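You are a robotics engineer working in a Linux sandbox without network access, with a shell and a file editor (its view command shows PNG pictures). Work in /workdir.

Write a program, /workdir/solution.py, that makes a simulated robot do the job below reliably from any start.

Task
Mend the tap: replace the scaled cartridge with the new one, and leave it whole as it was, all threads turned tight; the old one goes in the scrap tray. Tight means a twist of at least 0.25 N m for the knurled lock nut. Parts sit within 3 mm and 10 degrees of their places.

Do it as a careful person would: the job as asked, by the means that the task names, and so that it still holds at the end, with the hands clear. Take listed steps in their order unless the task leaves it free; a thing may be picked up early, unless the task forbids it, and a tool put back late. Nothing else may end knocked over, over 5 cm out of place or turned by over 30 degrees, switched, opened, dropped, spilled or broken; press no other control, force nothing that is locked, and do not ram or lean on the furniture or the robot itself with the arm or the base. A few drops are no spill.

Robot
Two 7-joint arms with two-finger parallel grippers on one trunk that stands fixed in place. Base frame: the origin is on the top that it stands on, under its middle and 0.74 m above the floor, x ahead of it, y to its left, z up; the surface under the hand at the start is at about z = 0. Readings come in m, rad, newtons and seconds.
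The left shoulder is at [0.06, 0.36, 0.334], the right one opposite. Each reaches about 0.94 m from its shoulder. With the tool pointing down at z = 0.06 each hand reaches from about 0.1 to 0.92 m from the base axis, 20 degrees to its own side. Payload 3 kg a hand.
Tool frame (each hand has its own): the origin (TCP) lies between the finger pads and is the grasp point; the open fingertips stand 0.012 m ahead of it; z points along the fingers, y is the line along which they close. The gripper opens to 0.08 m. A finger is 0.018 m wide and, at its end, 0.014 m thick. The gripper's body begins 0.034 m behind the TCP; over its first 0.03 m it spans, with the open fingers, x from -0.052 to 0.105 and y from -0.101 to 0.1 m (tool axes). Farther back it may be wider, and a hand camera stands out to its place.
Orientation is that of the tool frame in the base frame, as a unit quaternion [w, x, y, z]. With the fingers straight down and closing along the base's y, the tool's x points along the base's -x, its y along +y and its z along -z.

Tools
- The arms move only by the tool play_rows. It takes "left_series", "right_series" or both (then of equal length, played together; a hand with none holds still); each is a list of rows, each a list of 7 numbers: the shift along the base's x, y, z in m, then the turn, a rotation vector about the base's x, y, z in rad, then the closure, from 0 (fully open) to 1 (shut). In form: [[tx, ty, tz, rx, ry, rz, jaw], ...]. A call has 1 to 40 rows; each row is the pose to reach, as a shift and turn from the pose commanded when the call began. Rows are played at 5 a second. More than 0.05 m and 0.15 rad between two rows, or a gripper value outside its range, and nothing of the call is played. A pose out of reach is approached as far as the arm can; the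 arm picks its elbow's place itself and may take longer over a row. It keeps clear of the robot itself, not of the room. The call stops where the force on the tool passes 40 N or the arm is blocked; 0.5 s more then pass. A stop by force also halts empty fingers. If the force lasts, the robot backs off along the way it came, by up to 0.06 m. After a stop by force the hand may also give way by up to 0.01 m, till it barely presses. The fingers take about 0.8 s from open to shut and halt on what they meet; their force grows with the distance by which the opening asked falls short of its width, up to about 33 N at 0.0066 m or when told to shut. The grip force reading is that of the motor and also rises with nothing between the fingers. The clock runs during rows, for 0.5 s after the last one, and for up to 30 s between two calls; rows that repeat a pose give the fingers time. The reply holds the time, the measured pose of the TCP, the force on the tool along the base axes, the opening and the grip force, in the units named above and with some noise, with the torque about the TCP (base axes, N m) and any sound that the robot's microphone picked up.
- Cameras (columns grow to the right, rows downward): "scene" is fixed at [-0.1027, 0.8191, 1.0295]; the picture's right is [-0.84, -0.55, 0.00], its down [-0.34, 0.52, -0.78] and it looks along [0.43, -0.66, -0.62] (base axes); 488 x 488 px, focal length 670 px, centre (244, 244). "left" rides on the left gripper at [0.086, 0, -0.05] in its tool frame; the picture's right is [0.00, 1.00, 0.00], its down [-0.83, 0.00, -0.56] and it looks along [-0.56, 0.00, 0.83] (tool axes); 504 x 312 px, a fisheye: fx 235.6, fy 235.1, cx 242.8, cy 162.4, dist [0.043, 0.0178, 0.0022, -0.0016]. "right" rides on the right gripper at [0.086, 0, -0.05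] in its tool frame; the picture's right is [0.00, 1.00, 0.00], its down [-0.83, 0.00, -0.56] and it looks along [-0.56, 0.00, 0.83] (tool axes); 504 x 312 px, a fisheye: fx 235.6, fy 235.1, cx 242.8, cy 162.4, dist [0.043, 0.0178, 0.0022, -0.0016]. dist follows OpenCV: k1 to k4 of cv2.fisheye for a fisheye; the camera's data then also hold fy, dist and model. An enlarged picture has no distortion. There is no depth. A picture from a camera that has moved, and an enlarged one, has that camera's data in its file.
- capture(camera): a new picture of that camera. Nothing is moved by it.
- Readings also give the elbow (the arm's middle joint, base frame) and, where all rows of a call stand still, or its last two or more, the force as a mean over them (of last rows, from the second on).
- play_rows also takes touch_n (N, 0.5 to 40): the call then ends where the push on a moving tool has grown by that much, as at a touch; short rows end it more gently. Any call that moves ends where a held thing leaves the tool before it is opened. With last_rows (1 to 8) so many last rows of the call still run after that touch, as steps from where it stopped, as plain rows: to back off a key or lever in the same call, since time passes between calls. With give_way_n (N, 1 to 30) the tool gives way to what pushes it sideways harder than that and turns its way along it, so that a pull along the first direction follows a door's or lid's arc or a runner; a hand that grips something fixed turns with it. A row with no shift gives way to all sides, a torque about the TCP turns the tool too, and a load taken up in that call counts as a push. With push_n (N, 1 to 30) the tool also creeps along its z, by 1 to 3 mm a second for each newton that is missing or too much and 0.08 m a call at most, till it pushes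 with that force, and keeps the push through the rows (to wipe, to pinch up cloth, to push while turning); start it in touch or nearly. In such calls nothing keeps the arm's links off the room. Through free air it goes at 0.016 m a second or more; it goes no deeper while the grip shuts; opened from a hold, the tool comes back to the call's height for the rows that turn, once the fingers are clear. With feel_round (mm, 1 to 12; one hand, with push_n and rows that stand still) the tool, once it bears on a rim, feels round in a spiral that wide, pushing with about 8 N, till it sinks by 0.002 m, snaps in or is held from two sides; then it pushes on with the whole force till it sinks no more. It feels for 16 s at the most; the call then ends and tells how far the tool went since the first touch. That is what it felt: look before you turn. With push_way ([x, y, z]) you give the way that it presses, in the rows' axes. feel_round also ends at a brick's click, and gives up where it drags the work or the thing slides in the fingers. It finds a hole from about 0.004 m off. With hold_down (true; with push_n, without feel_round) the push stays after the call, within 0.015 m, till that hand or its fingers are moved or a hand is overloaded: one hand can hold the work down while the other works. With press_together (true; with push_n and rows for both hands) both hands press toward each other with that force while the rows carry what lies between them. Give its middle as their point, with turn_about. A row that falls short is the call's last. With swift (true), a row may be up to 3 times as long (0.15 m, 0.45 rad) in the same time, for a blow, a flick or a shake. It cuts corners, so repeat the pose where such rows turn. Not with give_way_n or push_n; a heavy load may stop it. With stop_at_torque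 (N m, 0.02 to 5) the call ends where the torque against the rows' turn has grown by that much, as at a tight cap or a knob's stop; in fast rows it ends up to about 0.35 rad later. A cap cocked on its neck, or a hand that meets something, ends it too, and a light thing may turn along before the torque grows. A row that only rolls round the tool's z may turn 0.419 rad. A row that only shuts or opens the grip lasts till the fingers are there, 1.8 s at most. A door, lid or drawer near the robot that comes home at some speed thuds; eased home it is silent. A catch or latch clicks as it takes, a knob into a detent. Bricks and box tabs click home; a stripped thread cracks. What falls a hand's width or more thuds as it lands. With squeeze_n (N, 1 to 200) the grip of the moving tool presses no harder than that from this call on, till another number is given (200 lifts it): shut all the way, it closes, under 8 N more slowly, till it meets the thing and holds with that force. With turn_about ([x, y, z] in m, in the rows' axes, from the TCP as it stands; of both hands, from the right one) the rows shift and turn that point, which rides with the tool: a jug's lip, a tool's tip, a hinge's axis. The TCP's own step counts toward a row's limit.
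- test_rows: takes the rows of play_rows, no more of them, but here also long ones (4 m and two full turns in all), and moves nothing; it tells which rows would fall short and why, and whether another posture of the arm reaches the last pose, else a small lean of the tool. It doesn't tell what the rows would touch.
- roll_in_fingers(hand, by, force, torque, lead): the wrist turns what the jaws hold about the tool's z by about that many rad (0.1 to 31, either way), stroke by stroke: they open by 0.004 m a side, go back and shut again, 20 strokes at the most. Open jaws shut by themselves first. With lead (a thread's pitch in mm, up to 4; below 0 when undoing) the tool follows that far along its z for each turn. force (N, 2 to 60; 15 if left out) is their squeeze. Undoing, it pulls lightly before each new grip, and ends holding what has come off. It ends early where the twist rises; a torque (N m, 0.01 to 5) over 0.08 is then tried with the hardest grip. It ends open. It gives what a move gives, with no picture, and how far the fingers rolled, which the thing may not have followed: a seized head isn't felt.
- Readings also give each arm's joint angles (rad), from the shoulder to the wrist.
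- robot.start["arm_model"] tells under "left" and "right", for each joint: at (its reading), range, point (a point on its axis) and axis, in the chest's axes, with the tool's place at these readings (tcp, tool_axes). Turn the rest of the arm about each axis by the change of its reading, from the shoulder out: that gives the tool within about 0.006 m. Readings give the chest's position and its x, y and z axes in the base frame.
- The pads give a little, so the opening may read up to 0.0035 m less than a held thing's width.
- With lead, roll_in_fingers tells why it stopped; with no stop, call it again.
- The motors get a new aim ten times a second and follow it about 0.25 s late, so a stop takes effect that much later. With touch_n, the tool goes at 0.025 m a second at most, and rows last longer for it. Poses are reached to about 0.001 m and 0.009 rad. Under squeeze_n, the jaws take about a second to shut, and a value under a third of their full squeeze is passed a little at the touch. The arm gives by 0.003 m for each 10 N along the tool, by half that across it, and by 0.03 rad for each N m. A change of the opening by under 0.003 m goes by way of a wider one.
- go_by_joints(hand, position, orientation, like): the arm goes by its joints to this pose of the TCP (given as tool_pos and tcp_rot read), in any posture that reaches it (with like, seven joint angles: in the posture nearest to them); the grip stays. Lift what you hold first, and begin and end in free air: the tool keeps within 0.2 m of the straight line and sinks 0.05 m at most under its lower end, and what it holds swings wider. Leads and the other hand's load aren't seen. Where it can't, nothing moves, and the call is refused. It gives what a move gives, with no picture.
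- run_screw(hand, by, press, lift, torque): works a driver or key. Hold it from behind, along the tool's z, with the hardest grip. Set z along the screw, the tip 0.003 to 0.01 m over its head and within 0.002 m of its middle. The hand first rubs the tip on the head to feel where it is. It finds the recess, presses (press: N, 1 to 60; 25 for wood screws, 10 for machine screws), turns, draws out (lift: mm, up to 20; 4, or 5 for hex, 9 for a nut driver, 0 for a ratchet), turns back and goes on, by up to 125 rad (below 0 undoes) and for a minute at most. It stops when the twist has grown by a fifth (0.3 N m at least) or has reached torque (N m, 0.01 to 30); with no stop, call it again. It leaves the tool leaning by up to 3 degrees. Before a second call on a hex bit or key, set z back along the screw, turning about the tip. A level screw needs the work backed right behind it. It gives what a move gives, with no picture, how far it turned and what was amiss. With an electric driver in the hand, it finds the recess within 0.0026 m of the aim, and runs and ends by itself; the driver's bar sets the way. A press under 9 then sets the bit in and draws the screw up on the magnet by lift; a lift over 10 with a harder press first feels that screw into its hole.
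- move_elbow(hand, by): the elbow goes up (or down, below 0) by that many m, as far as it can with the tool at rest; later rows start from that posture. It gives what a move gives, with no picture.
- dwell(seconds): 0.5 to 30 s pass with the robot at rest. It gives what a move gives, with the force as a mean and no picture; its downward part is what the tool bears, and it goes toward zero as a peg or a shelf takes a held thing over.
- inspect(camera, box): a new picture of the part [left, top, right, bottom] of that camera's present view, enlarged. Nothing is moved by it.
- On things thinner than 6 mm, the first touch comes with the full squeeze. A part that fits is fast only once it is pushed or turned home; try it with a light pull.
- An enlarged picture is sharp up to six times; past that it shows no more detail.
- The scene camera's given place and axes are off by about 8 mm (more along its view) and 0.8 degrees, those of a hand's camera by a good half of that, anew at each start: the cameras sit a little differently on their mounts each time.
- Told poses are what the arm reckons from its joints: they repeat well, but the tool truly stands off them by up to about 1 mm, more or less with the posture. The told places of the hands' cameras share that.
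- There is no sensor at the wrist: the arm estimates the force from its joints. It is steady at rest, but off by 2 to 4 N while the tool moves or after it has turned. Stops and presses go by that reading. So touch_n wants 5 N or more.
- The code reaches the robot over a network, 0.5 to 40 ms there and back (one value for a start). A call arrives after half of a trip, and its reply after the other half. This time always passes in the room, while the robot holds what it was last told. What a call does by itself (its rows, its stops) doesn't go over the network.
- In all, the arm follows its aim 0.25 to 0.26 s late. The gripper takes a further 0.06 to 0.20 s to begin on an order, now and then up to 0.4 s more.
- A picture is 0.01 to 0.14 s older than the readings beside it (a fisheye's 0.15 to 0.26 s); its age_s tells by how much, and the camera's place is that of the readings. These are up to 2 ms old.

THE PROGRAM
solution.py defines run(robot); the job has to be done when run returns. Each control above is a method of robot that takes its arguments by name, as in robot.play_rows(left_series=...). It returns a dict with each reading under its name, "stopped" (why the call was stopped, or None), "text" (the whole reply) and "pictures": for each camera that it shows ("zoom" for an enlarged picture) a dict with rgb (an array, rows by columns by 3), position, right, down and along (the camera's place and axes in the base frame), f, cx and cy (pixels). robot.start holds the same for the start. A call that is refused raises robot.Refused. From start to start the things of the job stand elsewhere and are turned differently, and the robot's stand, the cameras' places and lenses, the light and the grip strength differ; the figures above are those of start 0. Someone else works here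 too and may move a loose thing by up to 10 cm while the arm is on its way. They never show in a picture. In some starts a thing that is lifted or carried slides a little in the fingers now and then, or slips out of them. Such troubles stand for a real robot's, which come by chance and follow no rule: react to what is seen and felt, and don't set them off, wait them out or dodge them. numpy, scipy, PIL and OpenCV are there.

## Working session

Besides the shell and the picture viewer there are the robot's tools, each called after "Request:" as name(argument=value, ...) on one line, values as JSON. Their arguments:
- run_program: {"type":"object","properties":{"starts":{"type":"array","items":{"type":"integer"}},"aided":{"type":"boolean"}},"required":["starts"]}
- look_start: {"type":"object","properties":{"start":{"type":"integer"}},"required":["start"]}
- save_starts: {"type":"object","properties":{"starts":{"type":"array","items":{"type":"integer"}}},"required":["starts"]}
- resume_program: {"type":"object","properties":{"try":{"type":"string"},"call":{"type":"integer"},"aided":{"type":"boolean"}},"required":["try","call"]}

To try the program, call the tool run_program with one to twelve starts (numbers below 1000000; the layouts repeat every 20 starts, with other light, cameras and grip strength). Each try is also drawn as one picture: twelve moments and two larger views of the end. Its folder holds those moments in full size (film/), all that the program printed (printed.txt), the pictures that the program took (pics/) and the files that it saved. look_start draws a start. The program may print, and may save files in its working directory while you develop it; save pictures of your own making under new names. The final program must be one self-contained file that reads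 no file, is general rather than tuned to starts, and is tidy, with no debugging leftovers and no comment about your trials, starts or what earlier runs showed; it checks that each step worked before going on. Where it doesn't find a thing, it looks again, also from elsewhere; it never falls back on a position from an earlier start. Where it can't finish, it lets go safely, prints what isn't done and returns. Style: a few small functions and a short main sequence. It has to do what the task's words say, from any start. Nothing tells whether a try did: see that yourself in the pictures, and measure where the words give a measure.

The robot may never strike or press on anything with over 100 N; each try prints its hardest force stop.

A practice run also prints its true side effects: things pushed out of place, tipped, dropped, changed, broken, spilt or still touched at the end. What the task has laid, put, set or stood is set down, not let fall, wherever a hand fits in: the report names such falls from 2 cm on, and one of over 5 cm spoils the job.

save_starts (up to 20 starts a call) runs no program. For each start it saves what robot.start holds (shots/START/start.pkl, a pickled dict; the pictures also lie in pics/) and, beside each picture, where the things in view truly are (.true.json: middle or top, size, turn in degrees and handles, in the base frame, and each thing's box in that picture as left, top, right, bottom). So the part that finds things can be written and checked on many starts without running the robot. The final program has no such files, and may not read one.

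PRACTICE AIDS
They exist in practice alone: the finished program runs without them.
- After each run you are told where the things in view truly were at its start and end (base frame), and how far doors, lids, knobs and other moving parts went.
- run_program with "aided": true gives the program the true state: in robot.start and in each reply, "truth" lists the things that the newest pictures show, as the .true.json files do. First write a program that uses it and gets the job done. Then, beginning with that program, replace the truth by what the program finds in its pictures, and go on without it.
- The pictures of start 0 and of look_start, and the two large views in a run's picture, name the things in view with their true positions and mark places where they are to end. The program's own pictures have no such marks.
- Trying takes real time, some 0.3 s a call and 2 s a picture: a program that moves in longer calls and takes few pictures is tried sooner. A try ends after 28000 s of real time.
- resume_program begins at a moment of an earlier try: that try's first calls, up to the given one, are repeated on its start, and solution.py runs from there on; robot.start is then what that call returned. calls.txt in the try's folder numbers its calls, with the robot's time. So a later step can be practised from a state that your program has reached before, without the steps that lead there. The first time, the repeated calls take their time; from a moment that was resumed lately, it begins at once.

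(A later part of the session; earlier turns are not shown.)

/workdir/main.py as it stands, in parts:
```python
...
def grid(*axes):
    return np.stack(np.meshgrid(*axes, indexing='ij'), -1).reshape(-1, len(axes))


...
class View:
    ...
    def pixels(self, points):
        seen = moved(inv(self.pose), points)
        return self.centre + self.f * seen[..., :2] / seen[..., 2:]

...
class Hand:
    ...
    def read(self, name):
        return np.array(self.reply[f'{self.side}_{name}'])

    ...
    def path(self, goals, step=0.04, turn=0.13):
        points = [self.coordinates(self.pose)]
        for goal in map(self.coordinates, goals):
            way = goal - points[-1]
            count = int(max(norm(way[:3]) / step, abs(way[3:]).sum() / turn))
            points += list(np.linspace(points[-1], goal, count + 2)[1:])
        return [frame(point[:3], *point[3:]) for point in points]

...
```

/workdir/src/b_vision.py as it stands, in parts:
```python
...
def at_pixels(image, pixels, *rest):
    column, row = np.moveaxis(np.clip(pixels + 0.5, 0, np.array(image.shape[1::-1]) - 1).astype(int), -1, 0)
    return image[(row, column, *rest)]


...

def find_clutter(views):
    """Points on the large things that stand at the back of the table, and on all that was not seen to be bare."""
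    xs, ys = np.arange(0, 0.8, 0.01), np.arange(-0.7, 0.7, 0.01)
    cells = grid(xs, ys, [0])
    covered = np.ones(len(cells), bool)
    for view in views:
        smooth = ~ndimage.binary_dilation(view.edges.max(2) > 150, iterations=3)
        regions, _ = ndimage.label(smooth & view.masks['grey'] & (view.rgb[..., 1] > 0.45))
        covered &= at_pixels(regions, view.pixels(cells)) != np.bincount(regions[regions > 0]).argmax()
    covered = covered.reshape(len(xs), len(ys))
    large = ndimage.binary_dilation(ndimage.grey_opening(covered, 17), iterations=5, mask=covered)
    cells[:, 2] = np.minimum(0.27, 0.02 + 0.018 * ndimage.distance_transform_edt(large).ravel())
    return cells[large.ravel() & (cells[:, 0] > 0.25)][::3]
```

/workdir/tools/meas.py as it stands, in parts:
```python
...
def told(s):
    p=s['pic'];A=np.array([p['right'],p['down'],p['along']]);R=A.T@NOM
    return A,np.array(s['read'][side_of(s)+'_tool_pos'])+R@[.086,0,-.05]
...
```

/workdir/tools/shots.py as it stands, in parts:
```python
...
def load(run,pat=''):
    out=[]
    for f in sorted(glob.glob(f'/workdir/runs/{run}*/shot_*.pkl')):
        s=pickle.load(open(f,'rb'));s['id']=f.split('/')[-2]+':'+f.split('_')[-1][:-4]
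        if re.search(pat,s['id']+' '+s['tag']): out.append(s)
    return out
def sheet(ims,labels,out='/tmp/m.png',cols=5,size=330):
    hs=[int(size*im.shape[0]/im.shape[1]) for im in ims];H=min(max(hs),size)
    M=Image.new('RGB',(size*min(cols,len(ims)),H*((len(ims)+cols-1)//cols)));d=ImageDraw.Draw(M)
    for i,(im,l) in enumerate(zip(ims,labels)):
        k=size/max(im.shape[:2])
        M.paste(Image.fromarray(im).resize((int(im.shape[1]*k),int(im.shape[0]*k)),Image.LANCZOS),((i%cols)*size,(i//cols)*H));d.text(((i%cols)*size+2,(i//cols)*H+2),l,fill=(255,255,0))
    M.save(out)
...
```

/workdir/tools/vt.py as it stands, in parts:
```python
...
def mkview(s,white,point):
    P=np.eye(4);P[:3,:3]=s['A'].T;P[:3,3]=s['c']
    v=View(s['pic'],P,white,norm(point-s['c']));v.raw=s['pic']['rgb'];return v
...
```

```bash
cd /workdir && cat spy.py aided.py tools/cal0.py tools/vt.py tools/shots.py; cat solution.py
```

```text
"""dev wrapper: logs truth changes, stores pictures with truth + readings"""
import numpy as np, pickle, os
from scipy.spatial.transform import Rotation as Rot
SKIP=('tool box','tool box lid','scrap')
class Spy:
    def __init__(s,robot,save=True):
        s.robot=robot;s.start=robot.start;s.Refused=robot.Refused;s.n=0;s.T={};s.read=robot.start;s.tag='';s.rel={};s.save=save;s.shots=[];s.rest={}
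        s.note(robot.start,'start')
    def note(s,r,name):
        if 'left_tool_pos' in r: s.read=r
        ex=[l for l in r['text'].split('\n') if not l.startswith(('left','right','chest','time_s','stops so','taken')) and 'f, cx' not in l and 'as much as was asked' not in l]
        if ex and not os.environ.get('Q'): print('   !!',s.n,ex)
        for t in r.get('truth') or []:
            n=t['name']
            if (n=='thrust ring' and 0.04<max(s.read['left_width']*(s.read['left_gripper_force']>8),s.read['right_width']*(s.read['right_gripper_force']>8))) or n in SKIP or 'centre' not in t or 'yaw' not in t: continue
            s.T[n]=t;c=np.array(t['centre'])
            held=None
            for d in('left','right'):
                p=np.array(s.read[d+'_tool_pos'])
                if s.read[d+'_gripper_force']>8 and s.read[d+'_width']>0.003 and np.linalg.norm(p-c)<0.06: held=d
            old=s.rest.get(n);s.rest.setdefault(n,t)
            moved=old is not None and (np.abs(c-old['centre']).max()>0.0025 or abs((t['yaw']-old['yaw']+180)%360-180)>6 or abs(t['tilt']-old['tilt'])>3)
            if held:
                R=Rot.from_quat(s.read[held+'_tcp_rot'],scalar_first=True);yaw=(R*Rot.from_quat([0,1,0,0]).inv()).as_euler('ZYX',degrees=True)[0]
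                rel=np.r_[R.inv().apply(c-s.read[held+'_tool_pos'])*1000,(t['yaw']+90-yaw+180)%360-180,t['tilt']]
                if n in s.rel and moved:
                    d=rel-s.rel[n];d[3]=(d[3]+180)%360-180
                    if np.abs(d[:3]).max()>1.6 or (abs(d[3])>2.5 and 'nut' not in n) or abs(d[4])>1.5: print('   ~~',s.n,s.read['time_s'],n,'in hand',s.rel[n].round(1),'->',rel.round(1),'at',t['centre']);s.rel[n]=rel
                elif n not in s.rel or not s.T[n].get('m'): s.rel[n]=rel
            else:
                was=s.rel.pop(n,None)
                if moved: print('   **',s.n,s.read['time_s'],n,'LOST' if was is not None else 'MOVED',old['centre'],old['yaw'],'->',t['centre'],t['yaw'],'tilt',t['tilt'])
            if moved: s.rest[n]=t
        if s.save and name!='start':
            for k,p in r.get('pictures',{}).items():
                pickle.dump(dict(pic=p,tag=s.tag,truth=dict(s.T),read={a:b for a,b in s.read.items() if a not in('pictures','truth','text','arm_model')}),open('shot_%03d.pkl'%s.n,'wb'))
    def __getattr__(s,name):
        def f(**k):
            r=getattr(s.robot,name)(**k);s.n+=1;s.note(r,name);return r
        return f
np.set_printoptions(suppress=True,linewidth=200)

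def logged(fn,robot,save=True):
    import contextlib,traceback
    with open('log.txt','w',buffering=1) as f, contextlib.redirect_stdout(f):
        spy=Spy(robot,save)
        try: fn(spy)
        except Exception: traceback.print_exc(file=f)
        print('FINAL',{n:(t['centre'],t['yaw'],t['tilt']) for n,t in spy.T.items()})
import numpy as np
from scipy.spatial.transform import Rotation
DOWN = Rotation.from_quat([0, 1, 0, 0])
SHOULDER = {'left': np.array([0.06, 0.36]), 'right': np.array([0.06, -0.36])}
YAW_RANGE = {'left': np.radians([-200, 110]), 'right': np.radians([-110, 200])}
def wrap(a, period=2*np.pi): return (a + period/2) % period - period/2
def rotation(pose): return Rotation.from_euler('ZYX', pose[3:]) * DOWN
class Hand:
    def __init__(s, robot, side):
        s.robot, s.side, s.reply = robot, side, robot.start
        s.aim = np.zeros(6); s.aim = s.pose(); s.opening = 0.08
    def read(s, name): return np.array(s.reply[f'{s.side}_{name}'])
    def pose(s):
        e = (Rotation.from_quat(s.read('tcp_rot'), scalar_first=True) * DOWN.inv()).as_euler('ZYX')
        e[0] = s.aim[3] + wrap(e[0] - s.aim[3])
        return np.r_[s.read('tool_pos'), e]
    def yaw_range(s, xy):
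        d = np.asarray(xy)[:2] - SHOULDER[s.side]
        return np.arctan2(d[1], d[0]) + YAW_RANGE[s.side]
    def play(s, poses, **options):
        for i in range(0, len(poses), 40):
            part = poses[i:i+40]
            rows = [[*(p[:3]-s.aim[:3]), *(rotation(p)*rotation(s.aim).inv()).as_rotvec(), 1-s.opening/0.08] for p in part]
            s.reply = s.robot.play_rows(**{s.side+'_series': np.array(rows).tolist()}, **options)
            if s.reply['stopped']:
                m = s.pose()
                if "row's line" in s.reply['stopped']:
                    s.aim = min(part, key=lambda p: np.linalg.norm(p[:3]-m[:3])).copy(); s.aim[2] = m[2]
                else: s.aim = m
                return False
            s.aim = part[-1].copy()
        return True
    def go(s, *goals, step=0.04, turn=0.14, **options):
        poses = [s.aim]
        for g in goals:
            g = np.r_[g, poses[-1][3], 0, 0] if len(g) == 3 else np.r_[g, np.zeros(6-len(g))]
            d = g - poses[-1]
            n = int(np.ceil(max(np.linalg.norm(d[:3])/step, np.linalg.norm(d[3:])/turn, 1e-6)))
            poses += list(np.linspace(poses[-1], g, n+1)[1:])
        return s.play(poses[1:], **options)
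    def grip(s, opening):
        s.opening = opening; s.play([s.aim]); return float(s.read('width'))
    def capture(s, tag):
        s.robot.tag = tag; return s.robot.capture(camera=s.side)['pictures'][s.side]
    def zoom(s, tag, p, radius):
        s.robot.tag = tag
        q = s.pose(); R = rotation(q); v = R.inv().apply(np.array(p)-q[:3]) - [0.086, 0, -0.05]
        x, y, z = v[1], -0.8269*v[0]-0.5624*v[2], -0.5624*v[0]+0.8269*v[2]
        th = np.arctan2(np.hypot(x, y), z); td = th*(1+0.043*th**2+0.0178*th**4)
        u = 242.8+235.6*td*x/np.hypot(x, y); w = 162.4+235.1*td*y/np.hypot(x, y)
        h = int(np.clip(245*radius/np.linalg.norm(v), 42, 156)); u = int(np.clip(u, h, 504-h)); w = int(np.clip(w, h, 312-h))
        return s.robot.inspect(camera=s.side, box=[u-h, w-h, u+h, w+h])['pictures']['zoom']
# name: seat z, height, radius, grip height, grip width
PARTS = {'tap lever': (.127, .024, .02, .0145, .04), 'stem adapter': (.121, .022, .011, .019, .0145), 'dome cover': (.074, .052, .0255, .036, .051),
         'heat limit ring': (.110, .009, .0152, .0137, .030), 'knurled lock nut': (.0812, .033, .022, .031, .044), 'thrust ring': (.098, .008, .0146, .0135, .029),
         'scaled cartridge': (.066, .073, .018, .0685, .008), 'new cartridge': (.066, .073, .018, .0685, .008)}
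def clearance(obs, xy, z, yaw, opening):
    d = obs[:, :2] - xy; c, s = np.cos(yaw), np.sin(yaw)
    x = -(c*d[:, 0]+s*d[:, 1]); y = np.abs(-s*d[:, 0]+c*d[:, 1]); best = 1
    for x0, x1, w, up in [(-.01, .01, opening/2+.016, -.012), (-.012, .012, opening/2+.03, .008), (-.052, .04, .102, .034), (0, .11, .03, .034)]:
        flat = np.hypot(np.maximum(0, np.maximum(x0-x, x-x1)), np.maximum(0, y-w)) - obs[:, 2]
        best = min(best, np.maximum(flat, 2*(z+up-obs[:, 3])).min())
    return best
class Job:
    def __init__(s, robot, pics):
        s.robot = robot; s.pics = pics; T = robot.T
        s.tap = np.array(T['dome cover']['centre'][:2])
        pts = np.array([s.tap, T['new cartridge']['centre'][:2], [t for t in robot.start['truth'] if t['name']=='scrap'][0]['top'][:2]])
        side = min(SHOULDER, key=lambda k: np.abs(np.linalg.norm(pts-SHOULDER[k], axis=1)-.53).max()); print(side)
        s.h = Hand(robot, side); o = Hand(robot, 'left' if side == 'right' else 'right')
        o.go([*o.aim[:2], .42], [.33, .62*np.sign(SHOULDER[o.side][1]), .42])
        s.out = ['new cartridge']
    def where(s, n):
        t = s.robot.T[n]; yaw = np.radians(t['yaw']+90)
        off = {'tap lever': .026, 'new cartridge': .0014, 'scaled cartridge': .0014}.get(n, 0)
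        return np.array(t['centre'][:2]) + off*np.array([np.cos(yaw), np.sin(yaw)]), yaw
    def shape(s, n, xy, yaw):
        o = [[*xy, PARTS[n][2], PARTS[n][1]]]
        if n == 'tap lever': o += [[*(xy-k*np.array([np.cos(yaw), np.sin(yaw)])), .013, .024] for k in (.03, .045, .062)]
        return np.array(o)
    def obstacles(s, skip=()):
        T = s.robot.T; x, y = s.tap
        o = [[x, y, .03, .14], [x, y, .055, .03], [x+.07, y, .035, .02], *[[x-k, y, .014, .07] for k in (.04, .06, .08, .1)], [.06, .36, .13, .5], [.06, -.36, .13, .5], [-.03, 0, .06, .5]]
        for n, pts in (('scrap tray', [[a, b, .015, .03] for a in np.linspace(-.055, .055, 7) for b in np.linspace(-.04, .04, 5)]), ('leaflet', [[a, -.087+k*.55, .012, k+.03] for a in np.linspace(-.205, .205, 24) for k in (0, .03, .06, .1, .15)])):
            if n in skip: continue
            t = T.get(n); R = Rotation.from_euler('z', t['yaw'], degrees=True).as_matrix()[:2, :2]
            o += [[*(R@p[:2]+t['centre'][:2]), *p[2:]] for p in np.array(pts)]
        for n in s.out:
            if n not in skip: o += list(s.shape(n, *s.where(n)))
        return np.array(o)
    def spot(s, n):
        obs = s.obstacles(); best = (-9, None); P = PARTS[n]
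        for x in np.arange(.14, .5, .02):
            for y in s.tap[1]+np.arange(-.36, .37, .02):
                xy = np.array([x, y]); d = np.linalg.norm(xy-SHOULDER[s.h.side])
                if not .33 < d < .74: continue
                lo, hi = s.h.yaw_range(xy)
                for yaw in np.radians([-90, -45, 0, 45, 90]):
                    if not lo < yaw < hi: continue
                    sh = s.shape(n, xy, yaw)
                    gap = (np.linalg.norm(sh[:, None, :2]-obs[:, :2], axis=2)-obs[:, 2]-sh[:, 2:3]).min()
                    c = min(gap-.01, clearance(obs, xy, P[3], yaw, P[4]+.02), .025)
                    sc = 20*c-np.linalg.norm(xy-s.tap)-.02*abs(yaw)
                    if sc > best[0]: best = (sc, (xy, yaw))
        return best[1]
    def yaw_for(s, n, xy, z, cands, skip, pref=0):
        obs = s.obstacles(skip); lo, hi = s.h.yaw_range(xy)
        c = [lo+(y-lo) % (2*np.pi) for y in cands]
        return max([y for y in c if y < hi], key=lambda y: min(.02, clearance(obs, xy, z, y, PARTS[n][4]+.02))-.002*abs(wrap(y-pref)))
    def look(s, tag, n, foot):
        P = PARTS[n]
        if s.pics: s.h.zoom(tag+':'+n, np.array(foot)+[0, 0, P[1]/2], np.hypot(P[1]/2, P[2])+.012)
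    def inhand(s, n):
        if s.h.read('width') < .003: raise RuntimeError('lost '+n)
        s.look('hand', n, s.h.aim[:3]-[0, 0, PARTS[n][3]])
    def twist(s, sign, total, z):
        h = s.h; lo, hi = h.yaw_range(s.tap); a, b = (lo+.26, hi-.26)[::sign]; done = 0
        while done < total:
            h.grip(.062); h.go([*s.tap, z, h.aim[3]]); h.go([*s.tap, z, a], turn=.4); h.grip(0); M = []
            for k in range(1, 2):
                z += sign*.00135*abs(b-a)/2/np.pi
                h.go([*s.tap, z, a+(b-a)*k]); M.append((float(h.read('moment')[2]), s.robot.T['knurled lock nut']['yaw']))
            done += abs(b-a); print('  twist', M, h.read('gripper_force'))
        h.grip(.062); h.go([*s.tap, z, 0], turn=.4)
    def remove(s, n):
        h = s.h; seat, H, r, g, w = PARTS[n]
        h.go([*h.aim[:2], .2]); h.opening = min(.08, w+.02)
        h.go([*s.tap, .2, 0], [*s.tap, max(.16, seat+g+.04)]); s.look('seat', n, [*s.tap, seat])
        if not s.pics and n not in ('tap lever', 'dome cover', 'knurled lock nut', 'scaled cartridge'): h.capture('x')
        if 'nut' in n:
            h.go([*s.tap, .077+g], step=.015); s.twist(1, 3.7*2*np.pi, .077+g)
        h.go([*s.tap, seat+g], step=.015); print('remove', n, h.grip(0), h.read('gripper_force'), s.robot.n)
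        h.go([*s.tap, .15+g], step=.015); s.inhand(n)
        if 'cart' in n:
            xy = np.array(s.robot.T['scrap tray']['centre'][:2]); z = .004; yaw = s.yaw_for(n, xy, g, np.radians(np.arange(-180, 180, 30)), ['scrap tray'])
        else: (xy, yaw), z = s.spot(n), 0
        h.go([*xy, .15+g, yaw]); h.go([*xy, z+g+.02], [*xy, z+g+.008]); s.inhand(n)
        h.go([*xy, z+g-.004], touch_n=6, step=.0015); print('  set down', xy, round(np.degrees(yaw)), 'dz', round(h.pose()[2]-z-g, 4))
        h.grip(min(.08, w+.02)); s.out.append(n)
    def fit(s, n):
        h = s.h; seat, H, r, g, w = PARTS[n]
        h.go([*h.aim[:2], .2]); h.opening = min(.08, w+.02)
        for _ in range(3):
            xy, py = s.where(n)
            cands = py+np.radians([0, 180] if 'lever' in n else [0, 90, 180, 270]) if 'nut' not in n else np.radians(np.arange(-180, 180, 30))
            lo, hi = h.yaw_range(s.tap)
            cands = [c for c in cands if lo+(c-py-lo) % (2*np.pi) < hi]
            yaw = s.yaw_for(n, xy, g, cands, [n], 0 if 'nut' in n else py)
            h.go([*h.aim[:2], .2], [*xy, .2, yaw], [*xy, g+.05]); s.look('table', n, [*xy, 0]) if s.pics else h.capture('x')
            if np.linalg.norm(s.where(n)[0]-xy) < .002: break
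        h.go([*xy, g], step=.015); print('fit', n, h.grip(0), s.robot.n); s.out.remove(n)
        yaw = 0 if 'nut' in n else lo+(yaw-py-lo) % (2*np.pi)
        if n in ('stem adapter', 'tap lever'): yaw += s.where('new cartridge' if 'stem' in n else 'stem adapter')[1]
        top = .086 if 'cart' in n else .143 if 'lever' in n else .139
        h.go([*xy, top+g+.03]); h.go([*s.tap, top+g+.03, yaw]); s.inhand(n)
        if s.pics: h.zoom('target:'+n, [*s.tap, top-.01], .03)
        else: h.capture('x')
        xy = s.tap+h.aim[:2]-s.where(n)[0]
        if np.linalg.norm(xy-s.tap) < .0012: xy = s.tap
        h.go([*xy, top+g+.006], step=.01)
        h.go([*xy, seat+g-.006], touch_n=10, step=.004); print('  seated dz', round(h.pose()[2]-seat-g, 4), s.robot.T[n]['centre'], s.robot.T[n]['yaw'])
        if h.pose()[2]-seat-g > .004:
            h.play([h.aim]*5, push_n=10, feel_round=3); h.aim = h.pose(); print('  felt dz', round(h.pose()[2]-seat-g, 4))
        if 'nut' in n: s.twist(-1, 3*2*np.pi, seat+g)
        h.grip(min(.08, w+.02))
        if s.pics: h.go([*s.tap, max(.16, seat+g+.04)]); s.look('done', n, [*s.tap, seat])
    def run(s):
        h = s.h
        for y in (-.12, .2)[::1 if h.side == 'right' else -1]:
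            h.go([*h.aim[:2], .38], [.36, y, .38, 0, .6]); h.capture('survey')
        if s.pics:
            for dx, dy, z, yaw, pitch in [(0, 0, .3, 0, 0), (0, 0, .2, 0, 0), (0, 0, .2, 1.6, 0), (0, 0, .2, 3.14, 0), (0, .05, .19, 0, 0), (0, -.05, .19, 0, 0), (.06, 0, .19, 0, 0), (0, 0, .19, 0, .5), (0, 0, .165, 0, 0)]:
                h.go([*(s.tap+[dx, dy]), z, yaw*(1 if h.side == 'right' else -1), pitch]); h.zoom('calib', [*s.tap, .151], .03)
        names = list(PARTS)
        for n in names[:7]: s.remove(n)
        for n in [names[7]]+names[5::-1]: s.fit(n)
        h.go([*h.aim[:2], .3]); h.capture('end')
import sys;sys.path.insert(0,'/workdir/tools')
from shots import *
import cv2
from scipy.spatial.transform import Rotation as Rot
from scipy.optimize import least_squares
from scipy import ndimage as ndi
np.set_printoptions(suppress=True,linewidth=220,precision=2)
def dots(p,guess):
    im=p['rgb'].astype(np.float32);c=im[...,0]-im[...,2]
    A=np.array([p['right'],p['down'],p['along']]);v=(guess-p['position'])@A.T;u=p['f']*v[:,:2]/v[:,2:];rad=p['f']*.00275/v[0,2]
    d=(u[0]-u[1])/2
    D=cv2.GaussianBlur(c,(0,0),rad*.5)-cv2.GaussianBlur(c,(0,0),rad*1.2)
    sc=np.minimum(ndi.shift(D,-d[::-1],order=0),-ndi.shift(D,d[::-1],order=0))
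    m=np.array(np.unravel_index(sc.argmax(),sc.shape))[::-1];out=[];c=cv2.GaussianBlur(c,(0,0),1)
    Y,X=np.indices(c.shape)
    for sg in(1,-1):
        q=m+sg*d
        for _ in range(2):
            r=np.hypot(X-q[0],Y-q[1])/rad
            hi=np.median(sg*c[r<.4]);lo=np.median(sg*c[(r>1.3)&(r<1.7)])
            w=np.clip(((sg*c-lo)/(hi-lo)-.3)/.4,0,1)*(r<1.6);q=np.array([(w*X).sum(),(w*Y).sum()])/w.sum()
        out.append(q)
    return np.array(out),sc.max()
if __name__=='__main__':
  ALL={}
  for run in sorted(glob.glob('/workdir/runs/017*'))+['/workdir/runs/013_start0']:
    name=run.split('/')[-1];S=[s for s in load(name,'calib') if s['id'].startswith(name+':')]
    tap=np.array([*S[0]['truth']['dome cover']['centre'][:2],0]);G=tap+np.array([[-.007,.0055,.151],[-.007,-.0055,.151]])
    U,sc=zip(*[dots(s['pic'],G) for s in S])
    def res(x,idx):
        o=[]
        for i in idx:
            s,u=S[i],U[i]
            p=s['pic'];A=np.array([p['right'],p['down'],p['along']])
            v=Rot.from_rotvec(x[3:6]).apply((x[6:12].reshape(2,3)-p['position'])@A.T-x[:3])
            o.append((np.array([p['cx'],p['cy']])+p['f']*v[:,:2]/v[:,2:]-u-.5)/p['f']*v[:,2:]*1000)
        return np.ravel(o)
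    f=least_squares(res,np.r_[np.zeros(6),G.ravel()],x_scale=.001,args=(range(len(S)),))
    D=f.x[6:12].reshape(2,3)-tap
    print(name,open(run+('/log.txt' if '017' in run else '/printed.txt')).readline()[:4],'t',f.x[:3]*1000,'r',np.degrees(f.x[3:6]),'mid',D.mean(0)*1000,'d',(D[0]-D[1])*1000,'rms/view',np.sqrt((f.fun.reshape(-1,4)**2).mean(1)),int(min(sc)),S[0]['truth']['tap lever']['yaw'],S[0]['truth']['tap lever']['tilt'])
import sys,os,time;sys.path.insert(0,'/workdir/tools');sys.path.insert(0,'/workdir')
os.system('cd /workdir && cat src/*.py > main.py')
from meas import calibrated,load,sheet,side_of,Rot
from main import *
import main,re
TH={t.name:t for t in vars(main).values() if isinstance(t,Thing)}
def mkview(s,white,point):
    P=np.eye(4);P[:3,:3]=s['A'].T;P[:3,3]=s['c']
    v=View(s['pic'],P,white,norm(point-s['c']));v.raw=s['pic']['rgb'];return v
def draw(v,t,pose,im=None,col=(0,255,0)):
    im=v.raw.copy() if im is None else im;eye=moved(inv(pose),v.pose[:3,3])[None]
    for so in t.solids:
        for p,d,vis in so.outline(eye):
            p=p.reshape(-1,3);vis=np.broadcast_to(vis,(1,len(p)))[0]
            for o in t.solids:
                if o is not so and o.round and len(o.axis): vis=vis&~o.hides(p,eye-p)
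            for u in v.pixels(moved(pose,p[vis])): cv2.circle(im,tuple(np.int32(np.clip(u,-9e3,9e3)*16)),24 if v.scale>3000 else 8,col,-1,cv2.LINE_AA,4)
    return im
def tpose(s,t):
    q=s['truth'][t.name];P=frame(yaw=np.radians(q['yaw']+(0 if t is TRAY else 90)));P[:3,3]=np.array(q['centre'])-P[:3,:3]@t.middle;return P
def white_of(S): return np.median([s for s in S if s['tag']=='survey'][0]['pic']['rgb'][30:200,120:380].reshape(-1,3),0)
import pickle,glob,sys,re
import numpy as np
from PIL import Image, ImageDraw
def load(run,pat=''):
    out=[]
    for f in sorted(glob.glob(f'/workdir/runs/{run}*/shot_*.pkl')):
        s=pickle.load(open(f,'rb'));s['id']=f.split('/')[-2]+':'+f.split('_')[-1][:-4]
        if re.search(pat,s['id']+' '+s['tag']): out.append(s)
    return out
def sheet(ims,labels,out='/tmp/m.png',cols=5,size=330):
    hs=[int(size*im.shape[0]/im.shape[1]) for im in ims];H=min(max(hs),size)
    M=Image.new('RGB',(size*min(cols,len(ims)),H*((len(ims)+cols-1)//cols)));d=ImageDraw.Draw(M)
    for i,(im,l) in enumerate(zip(ims,labels)):
        k=size/max(im.shape[:2])
        M.paste(Image.fromarray(im).resize((int(im.shape[1]*k),int(im.shape[0]*k)),Image.LANCZOS),((i%cols)*size,(i//cols)*H));d.text(((i%cols)*size+2,(i//cols)*H+2),l,fill=(255,255,0))
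    M.save(out)
if __name__=='__main__':
    S=load(sys.argv[1],sys.argv[2]);print(len(S))
    sheet([s['pic']['rgb'] for s in S],[s['id']+' '+s['tag'] for s in S],cols=int(sys.argv[3]),size=int(sys.argv[4]))
import sys; sys.path.insert(0,'/workdir')
from spy import logged
from main import *
def exp(robot):
    H=[Hand(robot,side) for side in('left','right')];robot.tag='survey'
    for h in H: print(h.pose[:3,3]);h.go(frame((*h.pose[:2,3],.42)),frame((.33,.62*h.sign,.42)))
    for h in H:
        for y in(.26,.05):
            P=frame((.42,y*h.sign,.42),0,.6);h.go(P);h.look(moved(P@CAMERA,[0,0,.41]),.33)
        h.go(frame((.33,.62*h.sign,.42)))
def run(robot): logged(exp,robot)
```

```bash
cd /workdir && cat /tmp/t3.py; echo ------; cat /tmp/t1.py; echo -----; cat tools/meas.py; cat runs/019_start0/log.txt | cut -c1-260
```

```text
import sys;sys.path.insert(0,'/workdir/tools')
from vt import *
from meas import told
ims=[];lab=[]
for k in map(int,sys.argv[2:]):
    S=[s for s in load('021_start%d'%k) if s['id'].startswith('021_start%d:'%k)];V=[]
    for i,s in enumerate(S):
        s['A'],s['c']=told(s);V.append(mkview(s,np.median(S[i//2*2]['pic']['rgb'],(0,1)),s['c']*[1,1,0]))
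    import json,glob
    for f in glob.glob(f'shots/{k}/pics/*.true.json'):
        t=json.load(open(f))
        for x in (t.get('things',t) if isinstance(t,dict) else t):
            if x['name']=='scrap': S[-1]['truth']['scrap tray']=dict(centre=x['top'],yaw=x['yaw'])
    I=[v.raw.copy() for v in V]
    for t in(TAP,TRAY,NEW):
        T=tpose(S[-1],DOME if t is TAP else t);o='';t0=time.time()
        for v,im in zip(V,I):
            P,sc=fit(t,guesses(t,[v],v.pose[:3,3],.35,STANDING),[v],SLIDE,8*MM);draw(v,t,P,im)
            o+=' | %.2f %4.0f %4.0f'%(sc,norm((P-T)[:2,3])*1000,np.degrees(wrap(yaw_of(P)-yaw_of(T),2*np.pi/t.alike)))
        print(k,t.name[:3],o,'%.0fs'%(time.time()-t0))
    C=find_clutter(V)
    for v,im in zip(V,I):
        for u,z in zip(v.pixels(C*[1,1,0]),C[:,2]): cv2.circle(im,tuple(np.int32(u)),2,(255,int(z*900),255),-1)
    ims+=[I[0],I[3]];lab+=[str(k)]*2
sheet(ims,lab,sys.argv[1],cols=5,size=330)
------
import sys;sys.path.insert(0,'/workdir/tools')
from vt import *
ims=[];lab=[];SS=[]
for r in sys.argv[1:]:
    S=calibrated(r);W=white_of(S);SS+=[(s,W) for s in S]
for s,W in sorted(SS,key=lambda a:a[0]['id'][-3:]):
    m=re.match('(seat|grip|table):(.*)',s['tag'])
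    if not m or m[2] not in TH: continue
    t=TH[m[2]];P=tpose(s,t)
    if m[1] in('top','seat','grip'): P[:3,3]=s['tap']+[0,0,t.seat]
    if m[1]=='table': P[2,3]=0
    t0=time.time();v=mkview(s,W,moved(P,t.middle));t1=time.time()
    free=SLIDE if m[1]=='table' else (1,1,1,0,1,1) if t is LEVER else UPRIGHT
    G=P@frame(np.array([2,-2,2])*MM*free[:3],.06)
    Q,sc=fit(t,G,[v],free);D=inv(P)@Q
    print(s['id'][-3:],s['tag'][:14],'%.2f'%sc,(Q-P)[:3,3]*1000,Rot.from_matrix(D[:3,:3]).as_euler('ZYX',degrees=True).round(1),end='\n' if 'start0' in s['id'] else ' | ')
    if m[1]!='top': ims.append(draw(v,t,Q));lab.append(s['id'][-3:]+s['tag'])
sheet(ims,lab,cols=7,size=240)
-----
import sys;sys.path.insert(0,'/workdir/tools')
from cal0 import *
def side_of(s): return min(('left','right'),key=lambda d:np.linalg.norm(np.array(s['read'][d+'_tool_pos'])+Rot.from_quat(s['read'][d+'_tcp_rot'],scalar_first=True).apply([.086,0,-.05])-s['pic']['position']))
NOM=np.array([[0,1,0],[-.8269,0,-.5624],[-.5624,0,.8269]])
def told(s):
    p=s['pic'];A=np.array([p['right'],p['down'],p['along']]);R=A.T@NOM
    return A,np.array(s['read'][side_of(s)+'_tool_pos'])+R@[.086,0,-.05]
def calibrated(name):
    ALL=[s for s in load(name) if s['id'].startswith(name+':')];S=[s for s in ALL if s['tag']=='calib']
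    tap=np.array([*S[0]['truth']['dome cover']['centre'][:2],0]);G=tap+np.array([[-.009,.005,.153],[-.009,-.005,.153]])
    U,sc=zip(*[dots(s['pic'],G) for s in S])
    def res(x):
        o=[]
        for s,u in zip(S,U):
            p=s['pic'];A,c=told(s)
            v=Rot.from_rotvec(x[3:6]).apply((x[6:12].reshape(2,3)-c)@A.T-x[:3])
            o.append((np.array([p['cx'],p['cy']])+p['f']*v[:,:2]/v[:,2:]-u-.5)/p['f']*v[:,2:]*1000)
        return np.ravel(o)
    f=least_squares(res,np.r_[np.zeros(6),G.ravel()],x_scale=.001);x=f.x
    print(name,'t',x[:3]*1000,np.degrees(x[3:6]),'mid',(x[6:].reshape(2,3).mean(0)-tap)*1000,'rms',np.sqrt((f.fun.reshape(-1,4)**2).mean(1)))
    for s in ALL:
        A,c=told(s)
        if side_of(s)==side_of(S[0]): c=c+A.T@x[:3];A=Rot.from_rotvec(x[3:6]).as_matrix()@A
        s['A'],s['c'],s['tap']=A,c,tap
    return ALL
def proj(s,P):
    v=(P-s['c'])@s['A'].T;p=s['pic'];return np.array([p['cx'],p['cy']])-.5+p['f']*v[...,:2]/v[...,2:]
def rect(s,o,ex,ey,half,grid,n=560,gain=1):
    g=np.linspace(-half,half,n);X,Y=np.meshgrid(g,-g)
    u=proj(s,np.array(o)+X[...,None]*np.array(ex)+Y[...,None]*np.array(ey)).astype(np.float32)
    im=cv2.remap(s['pic']['rgb'],u[...,0],u[...,1],cv2.INTER_CUBIC);im=np.clip(im*float(gain),0,255).astype(np.uint8)
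    for k in range(-int(half/grid),int(half/grid)+1):
        i=int(round((k*grid+half)/2/half*(n-1)));im[i,::4]=im[::4,i]=(0,255,0) if k else (255,0,255)
        cv2.putText(im,'%d'%round(k*grid*1000),(i+1,n-3),0,.35,(255,255,0));cv2.putText(im,'%d'%round(-k*grid*1000),(1,i-2),0,.35,(255,255,0))
    return im
left
time_s: 31.8
left_tool_pos: [0.3247, 0.05, 0.1652]
left_tcp_rot: [0.001, -0.002, 1.0, -0.002]
left_wrist_force: [-0.1, 0.7, 0.7]
left_mean force: [-0.09, 0.73, 0.86]
left_moment: [-0.11, 0.0, -0.02]
left_width: 0.0799
left_gripper_force: 0.0
left_joint angles: [0.241, -0.131, 0.646, 2.698, 0.154, 0.55, 0.757]
left_elbow: [0.0721, 0.3059, 0.656]
right_tool_pos: [0.3305, -0.6198, 0.42]
right_tcp_rot: [0.0, 0.0, 1.0, 0.0]
right_wrist_force: [0.1, -1.5, 0.3]
right_mean force: [0.13, -1.46, 0.26]
right_moment: [0.05, 0.08, -0.06]
right_width: 0.0799
right_gripper_force: 0.0
right_joint angles: [-0.169, -0.668, -0.471, 2.396, -0.291, 1.365, -0.487]
right_elbow: [-0.0819, -0.3741, 0.628]
chest position: [-0.0, 0.0001, 0.3339]
chest axes: [[1.0, 0.0, 0.0], [0.0, 1.0, 0.0], [0.0, 0.0, 1.0]]
tap lever 0.04
   ~~ 62 81.4 tap lever in hand [26.8  0.2  1.4  0.   3. ] -> [27.2  0.4  1.3 81.9 90. ] at [0.373, 0.019, 0.4]
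   ~~ 63 84.8 tap lever in hand [27.2  0.4  1.3 81.9 90. ] -> [27.2  0.   1.5 68.9 90. ] at [0.373, 0.019, 0.4]
   ~~ 67 92.2 tap lever in hand [27.  -0.1  1.9 70.9 90. ] -> [26.9  0.2  1.8 -0.3  4. ] at [0.298, 0.051, 0.348]
stem adapter 0.0144
   ~~ 99 134.6 stem adapter in hand [-0.3 -0.1  7.7 -0.   0. ] -> [ -0.2   0.4   7.8 167.1  90. ] at [0.4, 0.012, 0.4]
   ~~ 100 138.6 stem adapter in hand [ -0.2   0.4   7.8 167.1  90. ] -> [ -0.2   0.3   8.1 157.1  90. ] at [0.4, 0.012, 0.4]
   ~~ 104 142.6 stem adapter in hand [ -0.2   0.3   8.  157.1  90. ] -> [ 0.1  0.1  8.1 -0.2  0. ] at [0.4, 0.121, 0.352]
dome cover 0.0507
   !! 145 ['heard: pop']
   ~~ 149 198.2 dome cover in hand [-0.7 -0.  10.   0.   0. ] -> [ 0.1  0.1 10.3 85.8 90. ] at [0.4, 0.01, 0.4]
   ~~ 150 201.7 dome cover in hand [ 0.1  0.1 10.3 85.8 90. ] -> [ 0.1 -0.1  9.7 33.8 90. ] at [0.4, 0.011, 0.4]
   ~~ 154 209.2 dome cover in hand [-0.2 -0.3 10.2 31.8 90. ] -> [ 0.4  0.5 10.4  0.1  0. ] at [0.324, 0.051, 0.34]
heat limit ring 0.03
  twist [(-0.25, -170.0)] 32.8
  twist [(-0.14, 111.0)] 32.6
  twist [(-0.22, 32.0)] 33.4
  twist [(-0.04, -48.0)] 32.9
  twist [(-0.09, -128.0)] 33.6
knurled lock nut 0.0437
   ~~ 245 360.2 knurled lock nut in hand [ -0.3   0.   15.1 -38.2   0. ] -> [ -0.4   0.3  14.9 -89.8  90. ] at [0.4, 0.005, 0.4]
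   ~~ 250 370.8 knurled lock nut in hand [ -0.5   0.   15.1 -89.8  90. ] -> [ -0.   -0.1  14.3 -37.9   0. ] at [0.325, 0.051, 0.336]
thrust ring 0.0292
scaled cartridge 0.0074
   ~~ 310 443.1 scaled cartridge in hand [ 1.1 -0.4 31.6 -0.   0. ] -> [ 0.2  0.6 34.5 -0.   0. ] at [0.324, 0.051, 0.185]
   ~~ 313 448.1 scaled cartridge in hand [ 0.2  0.5 34.1 -0.   0. ] -> [ 0.6 -0.5 36.8 67.8 90. ] at [0.399, -0.017, 0.401]
   ~~ 317 457.3 scaled cartridge in hand [ 0.2  0.4 36.9 61.8 90. ] -> [ 0.3  0.4 37.  58.8 90. ] at [0.399, -0.017, 0.4]
   ~~ 318 460.2 scaled cartridge in hand [ 0.3  0.4 37.  58.8 90. ] -> [ 0.5  0.6 37.9 -0.1  0. ] at [0.325, 0.051, 0.312]
FINAL {'new cartridge': ([0.208, -0.03, 0.037], -42.0, 0), 'tap lever': ([0.339, 0.196, 0.012], -180.0, 0), 'dome cover': ([0.38, -0.15, 0.026], -90.0, 0), 'leaflet': ([0.559, -0.004, 0.133], -92.0, 0), 'scrap tray': ([0.186, -0.169, 0.015], -23.0, 0), 'stem a
```

View /workdir/start0/pics/000_scene.png

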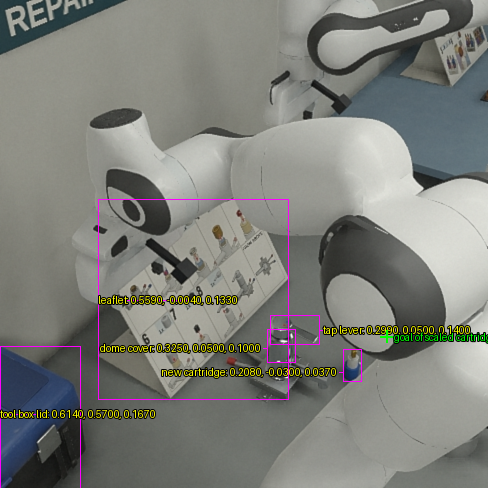

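```bash
cd /workdir && cat > /tmp/t4.py <<'E'
import sys;sys.path.insert(0,'/workdir/tools')
from vt import *
from meas import told
ims=[];lab=[]
for k in map(int,sys.argv[1:]):
    S=[s for s in load('021_start%d'%k) if s['id'].startswith('021_start%d:'%k)];V=[]
    for i,s in enumerate(S):
        s['A'],s['c']=told(s);V.append(mkview(s,np.median(S[i//2*2]['pic']['rgb'],(0,1)),s['c']*[1,1,0]))
    xs,ys=np.arange(0.8,0,-.004),np.arange(.7,-.7,-.004);cells=grid(xs,ys,[0])
    for v in V:
        u=v.pixels(cells).reshape(len(xs),len(ys),2).astype(np.float32)
        ims.append(np.uint8(np.clip(cv2.remap(v.rgb,u[...,0],u[...,1],1)*128,0,255)));lab.append(str(k))
sheet(ims,lab,cols=4,size=400)
E
python /tmp/t4.py 1 5 6 19 14
```

```text
(no output)
```

View /tmp/m.png

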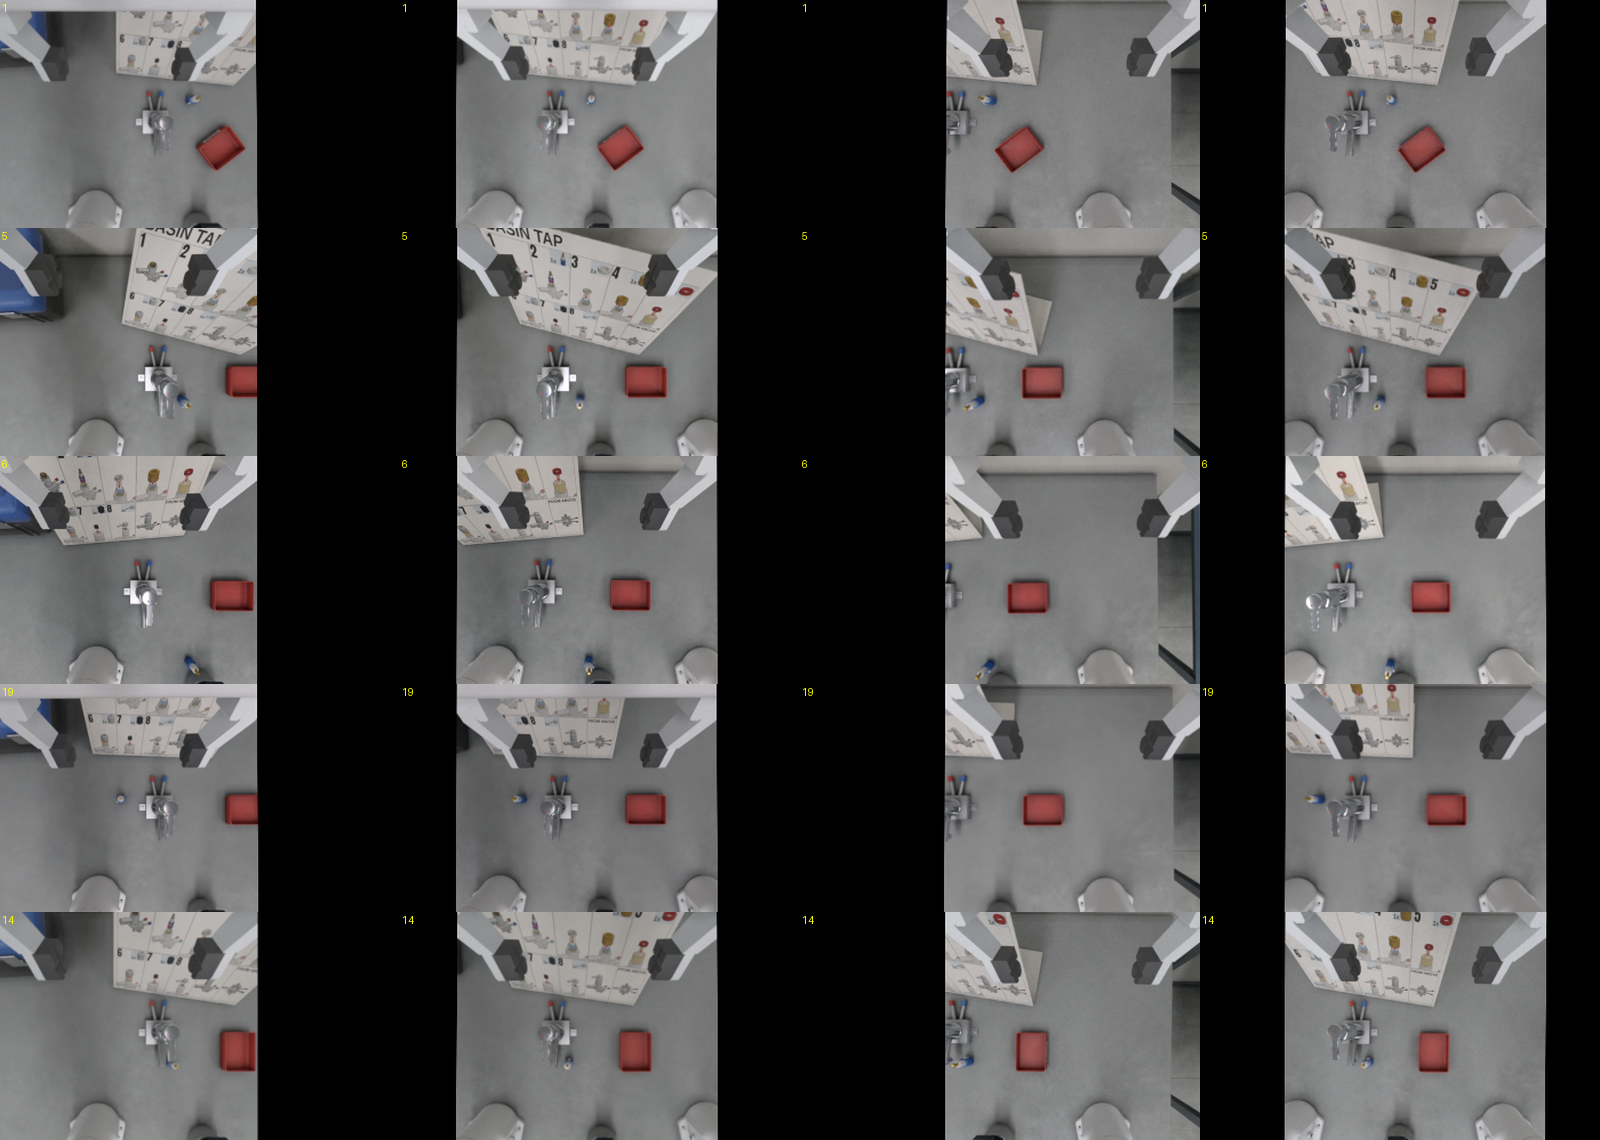

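```bash
cd /workdir && python - <<'E'
import re
s=open('src/b_vision.py').read()
i=s.index('def find_clutter')
s=s[:i]+'''def find_clutter(views):
    """Points on the large things that stand at the back of the table, and on all that was not seen to be bare."""
    xs, ys = np.arange(0, 0.8, 0.01), np.arange(-0.7, 0.7, 0.01)
    cells = grid(xs, ys, [0])
    covered = np.ones(len(cells), bool)
    for view in views:
        r, g, b = cv2.blur(view.rgb, (5, 5)).transpose(2, 0, 1)
        smooth = ~ndimage.binary_dilation(view.edges.max(2) > 135, iterations=3)
        regions, _ = ndimage.label(smooth & (r < 1.05 * b) & (b < 1.15 * r) & (g > 0.5))
        regions[[0, -1]] = regions[:, [0, -1]] = 0
        covered &= at_pixels(regions, view.pixels(cells)) != np.bincount(regions[regions > 0]).argmax()
    covered = covered.reshape(len(xs), len(ys))
    large = ndimage.binary_dilation(ndimage.grey_opening(covered, 17), iterations=5, mask=covered)
    inward = ndimage.distance_transform_edt(large).ravel() * 0.01
    cells[:, 2] = 1.8 * inward
    return cells[(inward > 0) & (inward < 0.15) & (cells[:, 0] > 0.25)]
'''
open('src/b_vision.py','w').write(s)
E
cat > /tmp/t4.py <<'E'
import sys;sys.path.insert(0,'/workdir/tools')
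from vt import *
from meas import told
ims=[];lab=[]
for k in map(int,sys.argv[1:]):
    S=[s for s in load('021_start%d'%k) if s['id'].startswith('021_start%d:'%k)];V=[]
    for i,s in enumerate(S):
        s['A'],s['c']=told(s);V.append(mkview(s,np.median(S[i//2*2]['pic']['rgb'],(0,1)),s['c']*[1,1,0]))
    xs,ys=np.arange(0.8,0,-.004),np.arange(.7,-.7,-.004);cells=grid(xs,ys,[0]);R=[]
    for v in V:
        u=v.pixels(cells).reshape(len(xs),len(ys),2).astype(np.float32)
        R.append(cv2.remap(v.rgb,u[...,0],u[...,1],1,borderValue=(np.nan,)*3))
    im=np.uint8(np.clip(np.nan_to_num(np.nanmean(R,0))*128,0,255));C=find_clutter(V);print(len(C))
    for c in C: im[int((.8-c[0])/.004)-1,int((.7-c[1])/.004)-1]=(255,int(c[2]*900),255)
    ims.append(im);lab.append(str(k))
sheet(ims,lab,cols=3,size=525)
E
python /tmp/t4.py 1 2 5 6 11 12 14 15 16 19 2>&1 | tail -3
```

```text
2448
2019
1995
```

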